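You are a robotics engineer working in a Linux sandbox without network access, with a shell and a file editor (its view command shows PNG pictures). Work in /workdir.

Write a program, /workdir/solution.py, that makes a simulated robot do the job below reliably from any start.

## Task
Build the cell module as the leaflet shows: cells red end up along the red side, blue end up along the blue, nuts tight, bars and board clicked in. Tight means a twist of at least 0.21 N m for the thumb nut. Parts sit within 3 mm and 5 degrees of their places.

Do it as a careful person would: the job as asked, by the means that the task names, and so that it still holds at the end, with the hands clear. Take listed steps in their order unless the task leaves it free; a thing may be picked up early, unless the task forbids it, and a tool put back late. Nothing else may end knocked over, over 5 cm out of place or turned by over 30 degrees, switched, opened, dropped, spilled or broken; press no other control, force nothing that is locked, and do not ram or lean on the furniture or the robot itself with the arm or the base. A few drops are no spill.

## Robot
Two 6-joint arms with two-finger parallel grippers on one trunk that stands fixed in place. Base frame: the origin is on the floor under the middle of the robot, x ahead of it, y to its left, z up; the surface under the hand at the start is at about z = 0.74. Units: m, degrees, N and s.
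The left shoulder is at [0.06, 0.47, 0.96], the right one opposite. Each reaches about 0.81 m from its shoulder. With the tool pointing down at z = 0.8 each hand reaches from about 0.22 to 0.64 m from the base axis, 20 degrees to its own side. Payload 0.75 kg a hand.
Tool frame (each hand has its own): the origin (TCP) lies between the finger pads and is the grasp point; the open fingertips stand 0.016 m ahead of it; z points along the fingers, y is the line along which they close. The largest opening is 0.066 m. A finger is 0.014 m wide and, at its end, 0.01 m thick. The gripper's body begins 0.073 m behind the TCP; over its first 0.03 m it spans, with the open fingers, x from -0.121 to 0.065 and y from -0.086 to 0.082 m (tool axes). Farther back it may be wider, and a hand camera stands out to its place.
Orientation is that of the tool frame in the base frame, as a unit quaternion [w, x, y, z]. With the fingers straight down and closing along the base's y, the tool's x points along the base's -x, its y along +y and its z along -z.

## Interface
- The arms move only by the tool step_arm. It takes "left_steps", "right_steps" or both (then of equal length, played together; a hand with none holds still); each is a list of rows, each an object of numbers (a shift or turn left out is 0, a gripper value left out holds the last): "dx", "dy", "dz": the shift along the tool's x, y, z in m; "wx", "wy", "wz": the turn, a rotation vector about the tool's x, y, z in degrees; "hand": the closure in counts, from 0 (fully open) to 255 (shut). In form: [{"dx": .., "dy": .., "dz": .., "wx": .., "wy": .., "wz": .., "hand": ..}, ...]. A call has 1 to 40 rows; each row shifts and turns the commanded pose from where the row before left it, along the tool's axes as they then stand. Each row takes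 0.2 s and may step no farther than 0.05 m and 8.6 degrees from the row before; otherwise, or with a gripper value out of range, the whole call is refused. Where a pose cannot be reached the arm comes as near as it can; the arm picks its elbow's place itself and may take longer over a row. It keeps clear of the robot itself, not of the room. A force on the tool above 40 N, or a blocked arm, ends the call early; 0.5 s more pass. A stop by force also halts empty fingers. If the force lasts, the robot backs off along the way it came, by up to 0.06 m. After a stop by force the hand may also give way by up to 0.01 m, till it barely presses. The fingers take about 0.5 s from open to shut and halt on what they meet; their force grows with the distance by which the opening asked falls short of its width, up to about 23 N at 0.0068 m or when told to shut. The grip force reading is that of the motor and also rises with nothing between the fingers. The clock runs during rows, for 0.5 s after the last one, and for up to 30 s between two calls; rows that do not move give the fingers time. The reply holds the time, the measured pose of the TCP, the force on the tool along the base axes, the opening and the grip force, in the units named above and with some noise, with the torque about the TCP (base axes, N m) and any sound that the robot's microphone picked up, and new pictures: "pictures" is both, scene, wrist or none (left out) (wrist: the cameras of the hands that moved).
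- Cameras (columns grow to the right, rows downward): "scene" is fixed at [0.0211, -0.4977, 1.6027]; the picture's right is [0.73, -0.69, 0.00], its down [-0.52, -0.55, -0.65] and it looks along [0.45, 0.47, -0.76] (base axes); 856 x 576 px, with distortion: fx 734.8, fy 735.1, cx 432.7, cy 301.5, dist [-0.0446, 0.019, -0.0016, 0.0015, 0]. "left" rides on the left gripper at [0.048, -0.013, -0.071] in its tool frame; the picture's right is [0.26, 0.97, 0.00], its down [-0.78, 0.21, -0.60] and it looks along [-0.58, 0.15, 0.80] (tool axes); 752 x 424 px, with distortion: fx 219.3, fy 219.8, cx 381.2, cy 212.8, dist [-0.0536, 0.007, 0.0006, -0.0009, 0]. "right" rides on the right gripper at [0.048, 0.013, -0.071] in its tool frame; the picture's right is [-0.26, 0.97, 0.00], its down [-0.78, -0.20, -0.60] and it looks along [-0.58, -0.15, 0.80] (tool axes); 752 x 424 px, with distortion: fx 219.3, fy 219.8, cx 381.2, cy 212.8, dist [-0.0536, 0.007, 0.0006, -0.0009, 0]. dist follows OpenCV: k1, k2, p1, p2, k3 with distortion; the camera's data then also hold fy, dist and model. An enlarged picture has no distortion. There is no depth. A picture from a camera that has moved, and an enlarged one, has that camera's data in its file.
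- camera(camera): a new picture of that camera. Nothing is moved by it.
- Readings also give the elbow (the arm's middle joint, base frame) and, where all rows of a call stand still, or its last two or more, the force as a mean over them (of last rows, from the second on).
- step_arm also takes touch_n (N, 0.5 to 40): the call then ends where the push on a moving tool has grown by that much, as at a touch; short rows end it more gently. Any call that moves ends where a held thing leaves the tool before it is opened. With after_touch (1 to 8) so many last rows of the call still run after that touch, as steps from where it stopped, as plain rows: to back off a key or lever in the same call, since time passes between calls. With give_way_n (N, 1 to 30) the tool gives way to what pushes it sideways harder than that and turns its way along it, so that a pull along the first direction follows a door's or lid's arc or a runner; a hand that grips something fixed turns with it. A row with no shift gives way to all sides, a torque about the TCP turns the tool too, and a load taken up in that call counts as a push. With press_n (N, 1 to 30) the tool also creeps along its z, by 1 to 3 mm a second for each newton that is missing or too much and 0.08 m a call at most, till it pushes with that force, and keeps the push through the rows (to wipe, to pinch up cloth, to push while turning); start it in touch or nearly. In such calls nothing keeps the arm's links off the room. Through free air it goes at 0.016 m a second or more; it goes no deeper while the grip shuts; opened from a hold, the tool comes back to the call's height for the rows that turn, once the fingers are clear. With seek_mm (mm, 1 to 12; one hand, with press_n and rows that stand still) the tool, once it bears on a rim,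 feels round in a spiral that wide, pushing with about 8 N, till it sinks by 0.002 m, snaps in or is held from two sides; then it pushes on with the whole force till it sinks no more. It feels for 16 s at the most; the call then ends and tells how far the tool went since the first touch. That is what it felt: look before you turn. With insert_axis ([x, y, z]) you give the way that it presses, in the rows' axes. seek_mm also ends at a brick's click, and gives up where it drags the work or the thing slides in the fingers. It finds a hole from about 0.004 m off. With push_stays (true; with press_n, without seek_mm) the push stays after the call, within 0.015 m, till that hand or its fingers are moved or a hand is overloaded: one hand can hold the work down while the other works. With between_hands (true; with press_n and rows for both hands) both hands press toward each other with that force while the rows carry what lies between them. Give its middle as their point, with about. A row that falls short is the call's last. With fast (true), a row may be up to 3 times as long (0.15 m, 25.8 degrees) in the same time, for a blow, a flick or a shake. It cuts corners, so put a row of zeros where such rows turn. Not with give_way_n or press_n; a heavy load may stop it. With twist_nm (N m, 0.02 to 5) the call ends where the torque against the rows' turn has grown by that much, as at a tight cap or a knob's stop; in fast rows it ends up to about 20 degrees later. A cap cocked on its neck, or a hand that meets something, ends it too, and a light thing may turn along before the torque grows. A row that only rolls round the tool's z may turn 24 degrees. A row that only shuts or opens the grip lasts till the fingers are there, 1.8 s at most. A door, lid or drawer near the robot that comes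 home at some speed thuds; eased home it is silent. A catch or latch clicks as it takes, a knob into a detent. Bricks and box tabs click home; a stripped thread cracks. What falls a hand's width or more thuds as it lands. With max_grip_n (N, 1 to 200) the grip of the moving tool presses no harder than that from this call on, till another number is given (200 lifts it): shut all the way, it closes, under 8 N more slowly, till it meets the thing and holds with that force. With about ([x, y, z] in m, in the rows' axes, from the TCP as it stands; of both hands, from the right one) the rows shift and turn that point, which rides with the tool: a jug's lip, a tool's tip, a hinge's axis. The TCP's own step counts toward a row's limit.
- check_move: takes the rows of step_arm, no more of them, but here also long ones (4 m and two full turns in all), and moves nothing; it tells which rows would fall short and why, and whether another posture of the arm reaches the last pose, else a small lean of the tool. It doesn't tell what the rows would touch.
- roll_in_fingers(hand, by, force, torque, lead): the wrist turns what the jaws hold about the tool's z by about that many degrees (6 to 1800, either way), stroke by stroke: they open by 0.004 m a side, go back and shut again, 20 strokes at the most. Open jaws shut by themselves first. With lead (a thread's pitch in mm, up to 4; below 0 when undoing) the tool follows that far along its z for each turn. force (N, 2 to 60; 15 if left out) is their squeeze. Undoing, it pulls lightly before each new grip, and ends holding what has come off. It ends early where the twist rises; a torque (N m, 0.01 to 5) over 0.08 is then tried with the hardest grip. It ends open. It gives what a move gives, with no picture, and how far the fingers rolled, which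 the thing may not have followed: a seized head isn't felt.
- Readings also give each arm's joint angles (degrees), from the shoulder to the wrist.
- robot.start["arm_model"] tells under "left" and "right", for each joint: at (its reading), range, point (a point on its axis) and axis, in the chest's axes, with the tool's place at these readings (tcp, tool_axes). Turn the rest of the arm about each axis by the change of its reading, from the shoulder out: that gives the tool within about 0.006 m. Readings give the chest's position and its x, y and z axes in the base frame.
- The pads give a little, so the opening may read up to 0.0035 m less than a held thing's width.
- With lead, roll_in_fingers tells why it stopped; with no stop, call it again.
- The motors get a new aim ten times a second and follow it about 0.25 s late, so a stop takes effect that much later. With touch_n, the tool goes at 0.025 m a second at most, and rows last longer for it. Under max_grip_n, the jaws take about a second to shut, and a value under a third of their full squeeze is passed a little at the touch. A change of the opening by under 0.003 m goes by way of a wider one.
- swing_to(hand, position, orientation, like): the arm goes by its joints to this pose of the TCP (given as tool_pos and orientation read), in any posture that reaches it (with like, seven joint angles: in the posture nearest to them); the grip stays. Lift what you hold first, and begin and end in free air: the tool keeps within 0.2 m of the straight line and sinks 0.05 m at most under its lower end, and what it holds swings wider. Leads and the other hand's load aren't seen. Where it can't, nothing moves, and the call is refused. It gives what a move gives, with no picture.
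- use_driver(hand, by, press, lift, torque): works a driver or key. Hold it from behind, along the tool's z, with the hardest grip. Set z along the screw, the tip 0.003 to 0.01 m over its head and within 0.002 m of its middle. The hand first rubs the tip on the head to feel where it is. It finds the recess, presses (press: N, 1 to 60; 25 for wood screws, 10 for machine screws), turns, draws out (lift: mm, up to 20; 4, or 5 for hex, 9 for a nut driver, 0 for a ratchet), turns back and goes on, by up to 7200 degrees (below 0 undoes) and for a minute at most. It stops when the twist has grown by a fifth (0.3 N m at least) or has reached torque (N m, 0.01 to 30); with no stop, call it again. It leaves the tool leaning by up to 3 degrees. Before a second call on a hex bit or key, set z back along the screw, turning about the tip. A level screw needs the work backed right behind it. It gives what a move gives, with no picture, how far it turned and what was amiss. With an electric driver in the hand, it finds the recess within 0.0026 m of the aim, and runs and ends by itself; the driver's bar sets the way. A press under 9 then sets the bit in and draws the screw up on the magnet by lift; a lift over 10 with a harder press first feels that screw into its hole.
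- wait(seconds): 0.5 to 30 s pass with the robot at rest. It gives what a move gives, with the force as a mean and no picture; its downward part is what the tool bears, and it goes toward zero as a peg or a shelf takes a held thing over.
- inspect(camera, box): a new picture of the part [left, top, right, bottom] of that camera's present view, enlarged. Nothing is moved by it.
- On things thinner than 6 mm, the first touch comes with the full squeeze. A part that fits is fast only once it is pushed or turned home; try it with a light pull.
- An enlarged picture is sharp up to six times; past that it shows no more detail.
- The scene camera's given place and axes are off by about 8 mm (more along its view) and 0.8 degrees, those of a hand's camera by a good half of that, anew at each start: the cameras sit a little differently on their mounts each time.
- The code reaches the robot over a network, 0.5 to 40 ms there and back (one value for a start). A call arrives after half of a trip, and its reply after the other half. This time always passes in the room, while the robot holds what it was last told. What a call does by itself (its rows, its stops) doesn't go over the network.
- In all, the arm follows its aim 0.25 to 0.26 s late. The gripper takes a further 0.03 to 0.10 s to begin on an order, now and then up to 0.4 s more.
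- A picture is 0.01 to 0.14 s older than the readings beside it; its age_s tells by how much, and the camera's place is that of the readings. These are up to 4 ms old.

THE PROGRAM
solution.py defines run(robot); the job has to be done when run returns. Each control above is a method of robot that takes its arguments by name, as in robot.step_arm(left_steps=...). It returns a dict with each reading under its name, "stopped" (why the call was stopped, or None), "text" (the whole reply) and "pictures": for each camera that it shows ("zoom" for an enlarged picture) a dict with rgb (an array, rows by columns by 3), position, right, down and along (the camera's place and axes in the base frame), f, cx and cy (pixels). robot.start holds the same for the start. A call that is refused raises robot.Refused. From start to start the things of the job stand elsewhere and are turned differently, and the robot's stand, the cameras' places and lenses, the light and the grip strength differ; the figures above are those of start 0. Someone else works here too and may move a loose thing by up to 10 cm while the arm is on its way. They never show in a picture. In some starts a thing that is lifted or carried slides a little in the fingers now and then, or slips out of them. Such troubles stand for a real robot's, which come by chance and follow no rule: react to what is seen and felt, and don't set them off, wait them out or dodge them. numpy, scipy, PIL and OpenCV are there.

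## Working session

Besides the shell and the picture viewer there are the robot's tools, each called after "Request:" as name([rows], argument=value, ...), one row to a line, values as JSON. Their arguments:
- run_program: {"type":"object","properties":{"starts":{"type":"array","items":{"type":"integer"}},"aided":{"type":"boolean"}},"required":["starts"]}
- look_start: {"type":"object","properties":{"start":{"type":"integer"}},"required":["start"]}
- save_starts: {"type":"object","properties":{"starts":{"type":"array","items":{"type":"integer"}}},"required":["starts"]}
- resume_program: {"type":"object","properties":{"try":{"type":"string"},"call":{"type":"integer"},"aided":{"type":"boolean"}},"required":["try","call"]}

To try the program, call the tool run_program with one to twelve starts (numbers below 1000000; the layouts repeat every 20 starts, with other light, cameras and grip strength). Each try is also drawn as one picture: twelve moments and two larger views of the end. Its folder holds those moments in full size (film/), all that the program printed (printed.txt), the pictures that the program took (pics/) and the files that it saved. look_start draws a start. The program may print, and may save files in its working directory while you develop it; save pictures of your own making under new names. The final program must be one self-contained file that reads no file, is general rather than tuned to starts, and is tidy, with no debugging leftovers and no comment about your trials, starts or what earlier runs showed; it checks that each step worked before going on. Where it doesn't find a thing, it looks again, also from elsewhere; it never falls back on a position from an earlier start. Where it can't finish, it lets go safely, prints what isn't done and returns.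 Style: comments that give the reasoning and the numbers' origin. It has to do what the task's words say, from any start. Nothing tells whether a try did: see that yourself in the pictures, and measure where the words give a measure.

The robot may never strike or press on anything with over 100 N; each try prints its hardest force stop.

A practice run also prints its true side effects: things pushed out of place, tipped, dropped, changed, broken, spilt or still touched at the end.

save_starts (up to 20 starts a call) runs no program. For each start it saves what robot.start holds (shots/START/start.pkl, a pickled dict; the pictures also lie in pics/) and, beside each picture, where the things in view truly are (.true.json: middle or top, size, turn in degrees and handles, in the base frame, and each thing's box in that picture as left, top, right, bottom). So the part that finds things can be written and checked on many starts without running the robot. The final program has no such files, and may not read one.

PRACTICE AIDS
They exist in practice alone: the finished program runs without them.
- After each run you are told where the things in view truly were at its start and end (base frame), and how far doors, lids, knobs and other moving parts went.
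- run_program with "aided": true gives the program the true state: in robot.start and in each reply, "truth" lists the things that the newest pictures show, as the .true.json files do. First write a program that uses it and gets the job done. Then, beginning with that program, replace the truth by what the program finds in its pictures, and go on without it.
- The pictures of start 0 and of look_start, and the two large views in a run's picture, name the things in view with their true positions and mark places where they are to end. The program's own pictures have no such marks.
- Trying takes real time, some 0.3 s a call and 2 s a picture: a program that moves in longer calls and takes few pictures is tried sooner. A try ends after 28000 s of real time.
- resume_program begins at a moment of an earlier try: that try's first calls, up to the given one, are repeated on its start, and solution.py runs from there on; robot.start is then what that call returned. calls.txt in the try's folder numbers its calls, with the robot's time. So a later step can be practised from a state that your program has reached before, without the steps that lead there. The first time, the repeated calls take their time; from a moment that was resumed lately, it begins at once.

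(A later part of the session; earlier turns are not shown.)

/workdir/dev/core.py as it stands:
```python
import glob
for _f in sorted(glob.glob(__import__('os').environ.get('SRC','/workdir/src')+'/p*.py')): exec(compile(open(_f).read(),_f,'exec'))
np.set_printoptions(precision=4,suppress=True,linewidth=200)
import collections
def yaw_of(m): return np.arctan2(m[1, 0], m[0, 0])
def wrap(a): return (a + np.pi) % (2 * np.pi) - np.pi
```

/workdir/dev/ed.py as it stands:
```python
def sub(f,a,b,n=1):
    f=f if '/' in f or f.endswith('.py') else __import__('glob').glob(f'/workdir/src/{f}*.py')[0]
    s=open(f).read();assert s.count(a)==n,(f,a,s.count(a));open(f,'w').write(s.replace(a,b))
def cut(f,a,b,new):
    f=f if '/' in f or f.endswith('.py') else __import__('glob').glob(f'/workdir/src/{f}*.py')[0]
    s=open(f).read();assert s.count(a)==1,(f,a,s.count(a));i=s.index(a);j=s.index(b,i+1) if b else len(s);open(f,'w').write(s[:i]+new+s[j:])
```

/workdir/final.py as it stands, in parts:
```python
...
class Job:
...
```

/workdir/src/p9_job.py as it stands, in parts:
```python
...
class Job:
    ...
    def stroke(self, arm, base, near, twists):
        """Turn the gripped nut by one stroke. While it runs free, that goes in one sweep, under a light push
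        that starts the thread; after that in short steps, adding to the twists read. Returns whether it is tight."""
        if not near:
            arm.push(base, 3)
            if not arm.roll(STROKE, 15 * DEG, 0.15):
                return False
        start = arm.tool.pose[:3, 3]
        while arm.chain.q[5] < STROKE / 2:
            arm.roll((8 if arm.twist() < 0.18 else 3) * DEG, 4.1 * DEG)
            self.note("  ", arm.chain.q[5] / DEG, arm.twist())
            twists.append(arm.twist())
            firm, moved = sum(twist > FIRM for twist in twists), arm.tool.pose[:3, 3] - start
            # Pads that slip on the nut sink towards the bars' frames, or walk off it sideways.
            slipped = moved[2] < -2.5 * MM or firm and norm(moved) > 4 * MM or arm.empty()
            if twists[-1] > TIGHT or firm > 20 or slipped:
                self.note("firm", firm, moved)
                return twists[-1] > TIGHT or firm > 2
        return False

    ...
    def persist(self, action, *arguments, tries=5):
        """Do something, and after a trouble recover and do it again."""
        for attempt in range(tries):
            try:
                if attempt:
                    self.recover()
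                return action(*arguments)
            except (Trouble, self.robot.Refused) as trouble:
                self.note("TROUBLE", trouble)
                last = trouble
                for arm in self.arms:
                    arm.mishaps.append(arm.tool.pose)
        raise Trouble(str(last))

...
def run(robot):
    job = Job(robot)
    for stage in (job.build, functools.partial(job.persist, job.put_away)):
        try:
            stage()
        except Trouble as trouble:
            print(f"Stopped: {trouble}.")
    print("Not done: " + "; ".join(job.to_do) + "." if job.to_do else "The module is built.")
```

```bash
cd /workdir && cat src/p7_arm.py; cat dev/build.py
```

```text
# ---------------------------------------------------------------- moving an arm

# The TCP's height for long moves: a cell in the fingers then clears the finished module by 0.02 m.
TRAVEL = TABLE + 0.21
# The part of a hand camera's picture that looks between and past the fingers.
BOX = [150, 0, 610, 259]
# What step_arm takes in one call.
MOST_ROWS = 40


class Trouble(Exception):
    """A step didn't go as planned; the caller may try again."""


def blend(a, b, t):
    return nudged(a, t * gap(b, a))


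def hand_pose(place, azimuth, tilt=0.0, roll=0.0):
    """The tool pointing down at a place, its tip swung out towards the azimuth by the tilt."""
    return pose(rz(azimuth) @ ry(-tilt) @ DOWN @ rz(roll), place)


def lowest(tools):
    """How far down the hand and a cell in its fingers reach, for each tool pose."""
    return (tools[..., 2, :3] @ np.array(HAND_BODY + [(0, 0, 0.065)]).T).min(-1) + tools[..., 2, 3]


def counts(width):
    return int(np.clip(round(255 * (1 - width / WIDEST)), 0, 255))


class Arm(Limb):
    """Moves the true tool, allowing for the arm's errors and for its joints' friction."""

    # A moving joint trails its command by a bias and a friction band. These first guesses come
    # from stepping each joint to and fro; every move then refines them.
    BIAS = np.array([0, -0.4, -0.1, 0, 0.15, -0.05]) * DEG
    BAND = np.array([0.15, 0.7, 0.55, 0.25, 0.3, 0.28]) * DEG
    # N m per radian, from the torque that the readings show for a joint's lag.
    STIFFNESS = np.array([43, 265, 227, 10, 37, 10.4])
    # Joint ranges from arm_model with a reserve; the elbow is kept off its stretch, where it is vague.
    LOWEST = np.array([-165, -95, 26, -160, 12, -165]) * DEG
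    HIGHEST = np.array([165, 68.5, 170, 160, 121, 165]) * DEG

    def __init__(self, robot, world, side):
        super().__init__(robot.start, world, side)
        self.robot, self.reply = robot, robot.start
        self.command, self.astray = pose_in(robot.start, side), True
        self.friction = np.c_[self.BIAS, self.BAND]
        self.friction_doubt = np.tile(spread(0.3 * DEG, 0.1 * DEG), (6, 1, 1))
        self.heading = np.zeros(6)
        self.held, self.grasp, self.parked, self.snaps = None, None, False, 0
        self.mishaps, self.fumbled = [], False

    def strain(self, tools):
        """For true tool poses, a cost that grows as the elbow nears its stretch and the other joints
        their limits; inf beyond them. Poses like one at which something went wrong cost more."""
        q = angles(inv(self.chain.foot()) @ tools) - self.chain.errors[:6]
        room = np.minimum(q - self.LOWEST, self.HIGHEST - q) / DEG
        cost = np.square(np.maximum(1 - room / [20, 12, 25, 40, 20, 20], 0)) @ [1, 1, 3, 2, 2, 1]
        for mishap in self.mishaps:
            parallel = (tools[..., :3, :3] * mishap[:3, :3]).sum((-1, -2)) > 1 + 2 * np.cos(25 * DEG)
            cost += 4 * (parallel & (norm(tools[..., :2, 3] - mishap[:2, 3], axis=-1) < 0.02))
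        return np.where((room > 0).all(-1), cost + 0.1 * q[..., 5] ** 2, np.inf)

    def solve(self, tool):
        q = self.chain.angles_for(tool @ inv(self.tool.local))
        if q is None:
            raise Trouble(f"the {self.side} arm can't reach a pose on its way")
        return q

    def commanded(self):
        q = angles(shift(*-self.shoulder) @ self.command)
        return self.chain.q if np.isnan(q).any() else q

    def listen(self, reply):
        """A catch snaps as it takes and pops as it comes undone; the count tells how many hold."""
        heard = " ".join(re.findall(r"heard:.*", reply["text"]))
        self.snaps += heard.count("snap") - heard.count("pop")
        return reply

    def hear(self, reply):
        self.reply = self.listen(reply)
        for arm in (self, self.other):
            arm.opening = reply[arm.side + "_grip_width"]
            arm.follow(pose_in(reply, arm.side))
        return reply

    def step(self, rows, **options):
        self.hear(self.robot.step_arm(**{self.side + "_steps": rows}, **options))

    def lose_command(self):
        """After a stop, or a call that steers itself, the command is only known to be near the tool."""
        self.command = pose_in(self.reply, self.side)
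        self.astray = "pose is now the measured one" not in self.reply["text"]
        self.heading[:] = 0

    def send(self, commands, hand=None):
        """Play a list of joint commands as rows."""
        rows = []
        for q in commands:
            target = shift(*self.shoulder) @ frames(q)[-1]
            step = gap(target, self.command)
            # A row may go 0.05 m and 8.6 degrees.
            for left in range(int(max(norm(step[:3]) / 0.048, norm(step[3:]) / (8.3 * DEG))) + 1, 0, -1):
                then = blend(self.command, target, 1 / left)
                row = gap(inv(self.command) @ then, np.eye(4)) / [1, 1, 1, DEG, DEG, DEG]
                rows.append(dict(zip(("dx", "dy", "dz", "wx", "wy", "wz"), row.tolist())))
                self.command = then
        if hand is not None:
            rows[0]["hand"] = counts(hand)
        for k in range(0, len(rows), MOST_ROWS):
            self.step(rows[k:k + MOST_ROWS])
            if self.reply["stopped"]:
                self.lose_command()
                raise Trouble(f"the {self.side} arm was stopped: {self.reply['stopped']}")
            if self.held and self.empty():
                raise Trouble(f"the {self.held.kind} slipped out of the {self.side} hand")

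    def trace(self, path, hand=None, free=True):
        """Go through joint readings, leading each joint by its friction in the way that it turns."""
        begin = before = self.chain.q
        lead, commands = self.commanded() - before, []
        for q in path:
            turning = np.abs(q - before) > 0.04 * DEG
            self.heading = np.where(turning, np.sign(q - before), self.heading)
            lead = np.where(turning, self.friction[:, 0] + self.friction[:, 1] * self.heading, lead)
            before = np.where(turning, q, before)
            commands.append(before + lead)
        self.send(commands, hand)
        if free:
            self.learn_friction(np.abs(before - begin) > 0, norm(before - begin))

    def learn_friction(self, turned, travel):
        """A small Kalman filter for each joint; the bias drifts as the posture, and with it the load, changes."""
        trail = self.commanded() - self.chain.q
        self.friction_doubt[:, 0, 0] += (0.05 * DEG) ** 2 + (0.005 * travel) ** 2
        for j in np.flatnonzero(turned):
            row, doubt = np.array([1, self.heading[j]]), self.friction_doubt[j]
            gain = doubt @ row / (row @ doubt @ row + (0.15 * DEG) ** 2)
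            self.friction[j] += gain * np.clip(trail[j] - row @ self.friction[j], -DEG, DEG)
            doubt -= np.outer(gain, row @ doubt)

    @staticmethod
    def eased(step, pace):
        """Fractions of a way at pace metres (or 200 times as many degrees) a row, slow at both ends."""
        rows = int(1.25 * max(norm(step[:3]) / pace, norm(step[3:]) / (200 * pace * DEG))) + 1
        speed = np.minimum(np.minimum(np.arange(rows), np.arange(rows)[::-1]) + 1, 3)
        return np.cumsum(speed) / speed.sum()

    def glide(self, target, pace=0.015, hand=None, free=True):
        """A straight move of the true tool."""
        here = self.tool.pose
        self.trace([self.solve(blend(here, target, t)) for t in self.eased(gap(target, here), pace)], hand, free)

    def regain_command(self):
        """swing_to is the one call that sets the command outright; it needs free air."""
        if self.astray:
            here = self.reply
            self.command = pose_in(here, self.side)
            self.hear(self.robot.swing_to(hand=self.side, position=here[self.side + "_tool_pos"],
                                          orientation=here[self.side + "_orientation"],
                                          like=here[self.side + "_joint angles"]))
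            self.astray = False

    def swing(self, target, hand=None):
        """A long move by the joints, which neither dips below its ends nor bulges towards the leaflet."""
        self.regain_command()
        begin, end = self.chain.q, self.solve(target)
        swept = max(np.abs(end - begin).max(), norm(gap(target, self.tool.pose)[3:]))
        floor = min(lowest(self.tool.pose), lowest(target), TABLE + 0.16)
        front = max(self.tool.pose[0, 3], target[0, 3], 0.62)
        path = []
        for t in self.eased(np.r_[0.5 * norm((end - begin)[:3]), 0, 0, swept], 0.035):
            q = begin + t * (end - begin)
            tool = self.chain.tool_at(q)
            kept = self.chain.angles_for(shift(min(front - tool[0, 3], 0), 0, max(floor - lowest(tool), 0)) @ tool)
            path.append(q if kept is None or t > 0.999 else kept)
        self.trace(path, hand)

    def lifted(self, tool, rise):
        """The pose so much higher, its tip swung outwards as far as reaching it takes."""
        tool = shift(z=rise) @ tool
        sideways = unit(np.cross(tool[:3, 3] - self.shoulder, UP))
        for swung in np.arange(0, 40, 2) * DEG:
            for back in (0, 0.02, 0.04) if swung > 30 * DEG else (0,):
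                there = nudged(tool, np.r_[back * np.cross(sideways, UP), swung * sideways])
                if self.strain(there) < np.inf:
                    return there
        return tool

    def rise(self):
        """Straight up to the height for long moves."""
        if self.tool.pose[2, 3] < TRAVEL - 0.02:
            if self.astray:
                self.glide(self.lifted(self.tool.pose, 0.035), pace=0.008, free=False)
                self.regain_command()
            self.descend(self.tool.pose, TRAVEL - self.tool.pose[2, 3], 0, pace=0.02)

    def descend(self, base, to, start, pace=0.012, hand=None):
        """Go straight down or up over a pose, between two heights above it."""
        shares = self.eased(np.r_[to - start, np.zeros(5)], pace)
        offset = gap(self.tool.pose, self.lifted(base, start))
        self.trace([self.solve(nudged(self.lifted(base, start + t * (to - start)), offset * max(1 - 2 * t, 0)))
                    for t in shares], hand)

    def travel(self, base, to, hand=None):
        """Over everything on the table to a height above a pose."""
        self.other.park()
        self.rise()
        top = max(TRAVEL - base[2, 3], to)
        self.parked = False
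        self.swing(self.lifted(base, top), hand)
        if top > to:
            self.descend(base, to, top, pace=0.02)

    def park(self):
        """Out of the other arm's way and view, high in front of this arm's shoulder."""
        if not self.parked:
            self.rise()
            self.swing(hand_pose((0.27, 0.42 * self.outward, TABLE + 0.28), -0.2 * self.outward))
            self.parked = True

    def grip(self, width):
        self.step([{"hand": counts(width)}])
        if self.reply["stopped"]:
            self.lose_command()

    def grips(self, width):
        """The pads give, so the opening reads about 1 mm less than what lies between them."""
        return abs(self.opening - width + MM) < 3 * MM

    def empty(self):
        return self.opening < 2 * MM

    def slid(self, since=None):
        """Whether the held part has slid by a third of the pads' length, or swung, from its grasp or a later pose."""
        moved = self.held.local @ (self.grasp.local if since is None else inv(since))
        return norm(apply(moved, PINCH) - PINCH) > 7 * MM or norm(turn_of(moved[:3, :3])) > 12 * DEG

    def step_note(self, goal):
        pass

    def height_over(self, base):
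        return self.tool.pose[2, 3] - base[2, 3]

    def push(self, base, force):
        """Press the fingertips straight down, over a pose. The joints are springs, so each is
        commanded on by its share of the torque; a lower pose alone would also shove sideways."""
        links = [self.chain.foot() @ m for m in frames(self.chain.q + self.chain.offsets(self.chain.q))]
        give = -force * jacobian(links, apply(self.tool.pose, PINCH))[2] / self.STIFFNESS
        self.heading = np.where(np.abs(give) > 0.1 * DEG, np.sign(give), self.heading)
        lead = self.friction[:, 0] + self.friction[:, 1] * self.heading
        end = self.solve(shift(z=self.height_over(base)) @ base) + lead + give
        self.send(np.linspace(self.commanded(), end, 2 + int(force / 2.5))[1:])

    def relax(self):
        """Take the tension out of the joints, so that the hand stays put when the fingers open."""
        self.heading[:] = 0
        self.send([self.chain.q + self.friction[:, 0]])

    def sink(self, base, force, rim=0.0):
        """Lower the tool towards a pose in short steps, till something snaps in, or it bears on something
        and a push takes it no farther; nothing is expected above the rim. The force reading is mostly
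        friction, so the touch is told by the tool's falling behind. Returns its height over the pose."""
        goal, snaps = self.height_over(base), self.snaps
        for _ in range(30):
            goal -= 3 * MM
            self.trace([self.solve(shift(z=goal) @ base)], free=goal > rim + 3 * MM)
            height = self.height_over(base)
            self.step_note(goal)
            if height - goal > 3 * MM:
                for share in np.linspace(0, force, 2 + force // 7)[1:]:
                    if self.snaps <= snaps and self.height_over(base) > height - 2.5 * MM:
                        self.push(base, share)
                goal = self.height_over(base)
                if goal > height - 2.5 * MM:
                    break
            if self.snaps > snaps or height < -8 * MM:
                break
        return self.height_over(base)

    def roll(self, angle, pace, twist=None):
        """Turn the wrist alone, at pace a row, till the torque against it has grown by twist.
        Returns whether it was stopped."""
        count = int(abs(angle) / pace) + 1
        rows = [{"wz": angle / count / DEG}] * count
        for k in range(0, count, MOST_ROWS):
            self.step(rows[k:k + MOST_ROWS], **{"twist_nm": twist} if twist else {})
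            if self.reply["stopped"]:
                self.lose_command()
                return True
            self.command = self.command @ pose(rz(angle / count * len(rows[k:k + MOST_ROWS])))
        return False

    def twist(self):
        """The torque that the wrist's motor puts out, clockwise as the tool looks."""
        return -np.dot(self.reply[self.side + "_ft_torque"], pose_in(self.reply, self.side)[:3, 2])

    def view(self):
        return self.view_of(self.listen(self.robot.inspect(camera=self.side, box=BOX))["pictures"]["zoom"])

    def viewpoint(self, spot, distance, roll):
        """The least tilted tool pose from which the camera has the spot in the middle of what it sees
        past the fingers, or None."""
        back = shift(*-apply(self.mount, distance * unit(np.array([0, -0.42, 1]))))
        for tilt in np.arange(-10, 50, 5) * DEG:
            tool = hand_pose(spot, np.arctan2(*(spot - self.shoulder)[1::-1]), tilt, roll) @ back
            if self.strain(tool) < 1.2:
                return tool
"""concatenate src/p*.py without the dev hooks -> /workdir/final.py (copy to solution.py to use)"""
import glob,re,sys
text=''.join(open(f).read() for f in sorted(glob.glob('/workdir/src/p*.py')))
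hooks='note|show|mark|report|report_bare|step_note'
text=re.sub(r'\n    def (%s)\(self.*\):\n        pass\n'%hooks,'',text)
text=re.sub(r'(?m)^ +(self|self\.world|arm)\.(%s)\(.*\)\n'%hooks,'',text)
text=re.sub(r'(?m)^ +self\.misfit = .*\n','',text)
text=re.sub(r'(?m)^ +part\.score = .*\n','',text)
text=re.sub(r'(?m)^.*# dev\n','',text)
compile(text,'final','exec')
open('/workdir/final.py','w').write(text)
print(len(text.split('\n')),'lines; long:',[i+1 for i,l in enumerate(text.split('\n')) if len(l)>120])
print([l for l in text.split('\n') if re.search(r'\.(%s)\(|def (%s)\('%(hooks,hooks),l)])
```

```bash
cd /workdir && cat > /tmp/e.py <<'EOF'
from ed import *
sub('p7','np.linspace(0, force, 2 + force // 7)[1:]','np.linspace(0, force, 2 + int(force / 7))[1:]')
sub('p9','firm > 20 or slipped','firm > 30 or slipped')
sub('p9','''        """Do something, and after a trouble recover and do it again."""
''','''        """Do something, and after a trouble recover and do it again. A fit that breaks down on an odd
        picture counts as a trouble too, since the next picture will be another."""
''')
sub('p9','except (Trouble, self.robot.Refused) as trouble:','except (Trouble, self.robot.Refused, ArithmeticError, LookupError, ValueError) as trouble:')
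sub('p9','''    job = Job(robot)
    for stage in (job.build, functools.partial(job.persist, job.put_away)):
        try:
            stage()
        except Trouble as trouble:
            print(f"Stopped: {trouble}.")
''','''    """Whatever ends the building, the hands are emptied and taken clear, and the state of the job is told."""
    job = Job(robot)
    for stage in (job.build, functools.partial(job.persist, job.put_away)):
        try:
            stage()
        except Exception as trouble:
            print(f"Stopped: {trouble}.")
''')
EOF
PYTHONPATH=dev python /tmp/e.py && python dev/build.py && python dev/unused.py; cat dev/harness.py; ls runs/030_start231 | head -50; tail -20 runs/030_start231/log.txt
```

```text
2556 lines; long: []
[]
unused def run
"""dev-only: logging robot, overlays, checkpoints"""
import sys,time,pickle,os,traceback,re
sys.path.insert(0,'/workdir/dev')
os.environ['OMP_NUM_THREADS']=os.environ['OPENBLAS_NUM_THREADS']='1'
import core
from core import *
LOG=None
def fmt(x):
    if isinstance(x,np.ndarray) and x.shape==(6,): return '[%.1f %.1f %.1f|%.1f %.1f %.1f]'%tuple(x*[1e3,1e3,1e3,57.3,57.3,57.3])
    if isinstance(x,np.ndarray) and x.shape==(3,): return '(%.1f %.1f %.1f)'%tuple(x*1e3)
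    if isinstance(x,float): return '%.4g'%x
    if isinstance(x,str) and 'clock' in x: return short(x)
    return str(x)
def short(t): return ' / '.join(l for l in t.split('\n') if l.strip() and not re.match(r'(left_|right_|chest|clock|(left|right) joints allow)',l))[:400]
def log(*a): print(*map(fmt,a),file=LOG,flush=True)
class Spy:
    def __init__(s,r,n=0): s.r=r;s.start=r.start;s.Refused=r.Refused;s.n=n;s.clock=0
    def __getattr__(s,name):
        f=getattr(s.r,name)
        def g(**k):
            s.n+=1;r=f(**k);s.clock=r.get('clock',s.clock)
            if name=='inspect' and 'heard' in r['text']: log('  !#%d'%s.n,'inspect',re.findall('heard.*',r['text']))
            if name not in('inspect',):
                side=k.get('hand') or ('left' if 'left_steps' in k else 'right')
                o={a:b for a,b in k.items() if not a.endswith('_steps') and a not in('position','orientation','like','insert_axis','hand')}
                t=short(r['text'])
                print('  #%d t=%.0f'%(s.n,s.clock),name,side[0],len(k.get(side+'_steps',[])),o or '',r[side+'_tool_pos'],'F',r[side+'_ft_force'],'w',r[side+'_grip_width'],t,file=CALLS,flush=True)
                if 'heard' in t or r['stopped']: log('  !#%d'%s.n,t)
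            return r
        return g
M=[];R=[]
def marks(o):
    if not len(o.points) or not hasattr(o,'weights'): return np.zeros((0,3))
    m=o.misses()[0];return np.c_[o.view.project(apply(o.solid.pose,o.points)),np.where(o.weights>0,np.where(abs(m)<1.5,0,1),2)]
def report(self,view,part,o,ag,shown,me):
    new=getattr(part,'score',0)
    if part is not None: part.score=0
    if not new or ag>.7: M.append(marks(o))
    if part is not None and (new and ag>.7 or not new and (ag<.7 or me<.5 or part.parent is not None and not isinstance(part.parent,Part))): R.append('%s%s=%.2f/%.2f/%.1f'%('+'*bool(new),part.kind,ag,me,shown))
Map.report=report
Map.report_slide=lambda p,b,o,r:log("   SLIDE#%d"%SPY[0].n,p.kind,b[0,3]*1e3,"%.2f->%.2f"%(o.agreement(),r.agreement()),len(o.points),len(r.points))
G=[]
def tilt_yaw(w): return 't%.0f y%.0f'%(np.degrees(np.arccos(np.clip(w[2,2],-1,1))),np.degrees(yaw_of(w)))
Map.report_guess=lambda *a:G.append(a)
def report_ranked(kind,n):
    if G: log("   ranked#%d"%SPY[0].n,kind,'x%d'%n,*['%.2f%s'%(g[0],'RS'[g[2]])+fmt(apply(g[1],SHAPES[kind].middle))+tilt_yaw(g[1]) for g in sorted(G,key=first,reverse=True)[:4 if n>1 else 2]])
    G.clear()
Map.report_ranked=report_ranked
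Map.report_bare=lambda s,*a:log("   bare",*a)
_study=Map.study;SPY=[None]
def show(view):
    im=view.rgb.copy();im[view.free==0]=im[view.free==0]//4*3+(20,0,0)
    for m in M:
        for x,y,c in m: cv2.circle(im,(int(x*16),int(y*16)),11,[(0,255,0),(255,255,0),(255,0,255)][int(c)],-1,cv2.LINE_AA,4)
    cv2.putText(im,str(SPY[0].n),(5,20),0,.7,(0,255,255),2)
    cv2.imwrite('o%04d.jpg'%SPY[0].n,im[...,::-1],[1,88])
def study(self,view,*a,**k):
    before=self.parts();r=_study(self,view,*a,**k);show(view)
    gone=[p.kind for p in before if p not in self.parts()]
    if R or gone: log('   look#%d'%SPY[0].n,list(self.verdicts.values()).count(THERE),*R,('GONE',gone) if gone else '')
    M.clear();R.clear();return r
def jshow(self,view): show(view);log('   look#%d'%SPY[0].n,*R);M.clear();R.clear()
Job.show=jshow
_view_of=Limb.view_of;JOB=[None]
def view_of(self,picture):
    if JOB[0]: dump((JOB[0],self.side,picture),'s%04d.pkl'%SPY[0].n)
    return _view_of(self,picture)
Limb.view_of=view_of
Map.study=study
Job.note=lambda self,*a:log('%d t=%.0f'%(SPY[0].n,SPY[0].clock),*a)
def step_note(self,goal):
    m=getattr(JOB[0],'misfit',None)
    if m: print('      goal %.1f'%(goal*1e3),fmt(m()),file=CALLS,flush=True)
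Arm.step_note=step_note
class P(pickle.Pickler):
    def persistent_id(s,o):
        if isinstance(o,Spy): return 'robot'
        if isinstance(o,Shape): return ('shape',[k for k in SHAPES if SHAPES[k] is o][0])
        if isinstance(o,Grasp): return ('grasp',o.kind,grasps(o.kind).index(o))
class U(pickle.Unpickler):
    def persistent_load(s,i): return SPY[0] if i=='robot' else SHAPES[i[1]] if i[0]=='shape' else grasps(i[1])[i[2]]
def dump(o,f):
    job=JOB[0];job.misfit=None;t=job.world.templates;job.world.templates={}
    for a in job.arms: a.reply={k:v for k,v in a.reply.items() if k!='pictures'}
    P(open(f,'wb')).dump(o);job.world.templates=t
def checkpoint(job): dump(job,'ck%04d.pkl'%SPY[0].n);log('CHECKPOINT',SPY[0].n)
Job.mark=lambda self:checkpoint(self)
def whole(robot,resume=None):
    job=begin(robot,resume)
    if resume: Job.survey=lambda self:None
    for stage in (job.build,functools.partial(job.persist,job.put_away)):
        try: stage()
        except Trouble as t: log('STOPPED',t);print('Stopped',t)
        except Exception: log(traceback.format_exc());print('CRASH')
    log('END',job.to_do,job.snaps(),'cpu %.0f'%time.process_time());print('left',job.to_do)
def begin(robot,resume=None):
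    global LOG,CALLS
    LOG=open('log.txt','w');CALLS=open('spy.txt','w');SPY[0]=Spy(robot)
    if resume:
        SPY[0].n=int(re.search(r'ck(\d+)',resume).group(1));JOB[0]=U(open('/workdir/runs/'+resume,'rb')).load()
    else: JOB[0]=Job(SPY[0])
    return JOB[0]
_load=U.load
def load(s):
    o=_load(s);job=o[0] if isinstance(o,tuple) else o
    job.world.__dict__.setdefault('tumbled',set());job.world.__dict__.setdefault('lost',[])
    for b in job.world.bodies: b.__dict__.setdefault('sightings',3)
    return o
U.load=load
calls.txt
ck0028.pkl
ck0038.pkl
ck0051.pkl
ck0062.pkl
ck0094.pkl
ck0105.pkl
ck0141.pkl
ck0152.pkl
ck0172.pkl
ck0183.pkl
ck0196.pkl
ck0208.pkl
ck0221.pkl
ck0232.pkl
ck0255.pkl
ck0267.pkl
ck0280.pkl
ck0293.pkl
ck0307.pkl
ck0318.pkl
ck0341.pkl
ck0353.pkl
ck0366.pkl
ck0387.pkl
ck0399.pkl
ck0412.pkl
ck0433.pkl
ck0445.pkl
ck0458.pkl
ck0480.pkl
ck0492.pkl
ck0505.pkl
ck0526.pkl
ck0537.pkl
ck0562.pkl
ck0573.pkl
ck0594.pkl
ck0670.pkl
ck0681.pkl
ck0694.pkl
ck0705.pkl
ck0725.pkl
ck0898.pkl
ck0975.pkl
ck1007.pkl
ck1018.pkl
ck1033.pkl
film
film.png
         ~~~~~^^
  File "/workdir/src/p9_job.py", line 780, in build
    (self.click_in if seat.kind in CLICKING else self.fill)(seat)
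    ~~~~~~~~~~~~~~~~~~~~~~~~~~~~~~~~~~~~~~~~~~~~~~~~~~~~~~~^^^^^^
  File "/workdir/src/p9_job.py", line 761, in click_in
    self.persist(self.press, suspect)
    ~~~~~~~~~~~~^^^^^^^^^^^^^^^^^^^^^
  File "/workdir/src/p9_job.py", line 721, in persist
    return action(*arguments)
  File "/workdir/src/p9_job.py", line 471, in press
    arm.sink(part.pose @ way, 1.5 * seat.force)
    ~~~~~~~~^^^^^^^^^^^^^^^^^^^^^^^^^^^^^^^^^^^
  File "/workdir/src/p7_arm.py", line 276, in sink
    for share in np.linspace(0, force, 2 + force // 7)[1:]:
                 ~~~~~~~~~~~^^^^^^^^^^^^^^^^^^^^^^^^^^
    num = operator.index(num)
TypeError: 'float' object cannot be interpreted as an integer

END ['bars', 'board'] 1 cpu 145
```

```bash
cd /workdir && cp -r src old/src_031 && cat solution.py && (cd dev && CHECK=1 timeout 500 python mock.py 0 2>&1 | tail -8)
```

```text
import sys
sys.path.insert(0,'/workdir/dev')
from harness import whole
def run(robot): whole(robot)
0 31s rows 440s low 2.7 let_go:cell  st:>l-8 ce:>r16 ce:>l16 ce:>l8 ce:>l0 ce:>l0H>r0 ce:>l0H>r0 ce:>l0H>r0 ce:>r16H>l0 to:>r0 nu:>r0 nu:>r0 re:>r0 bl:>r0 bo:>r0
```

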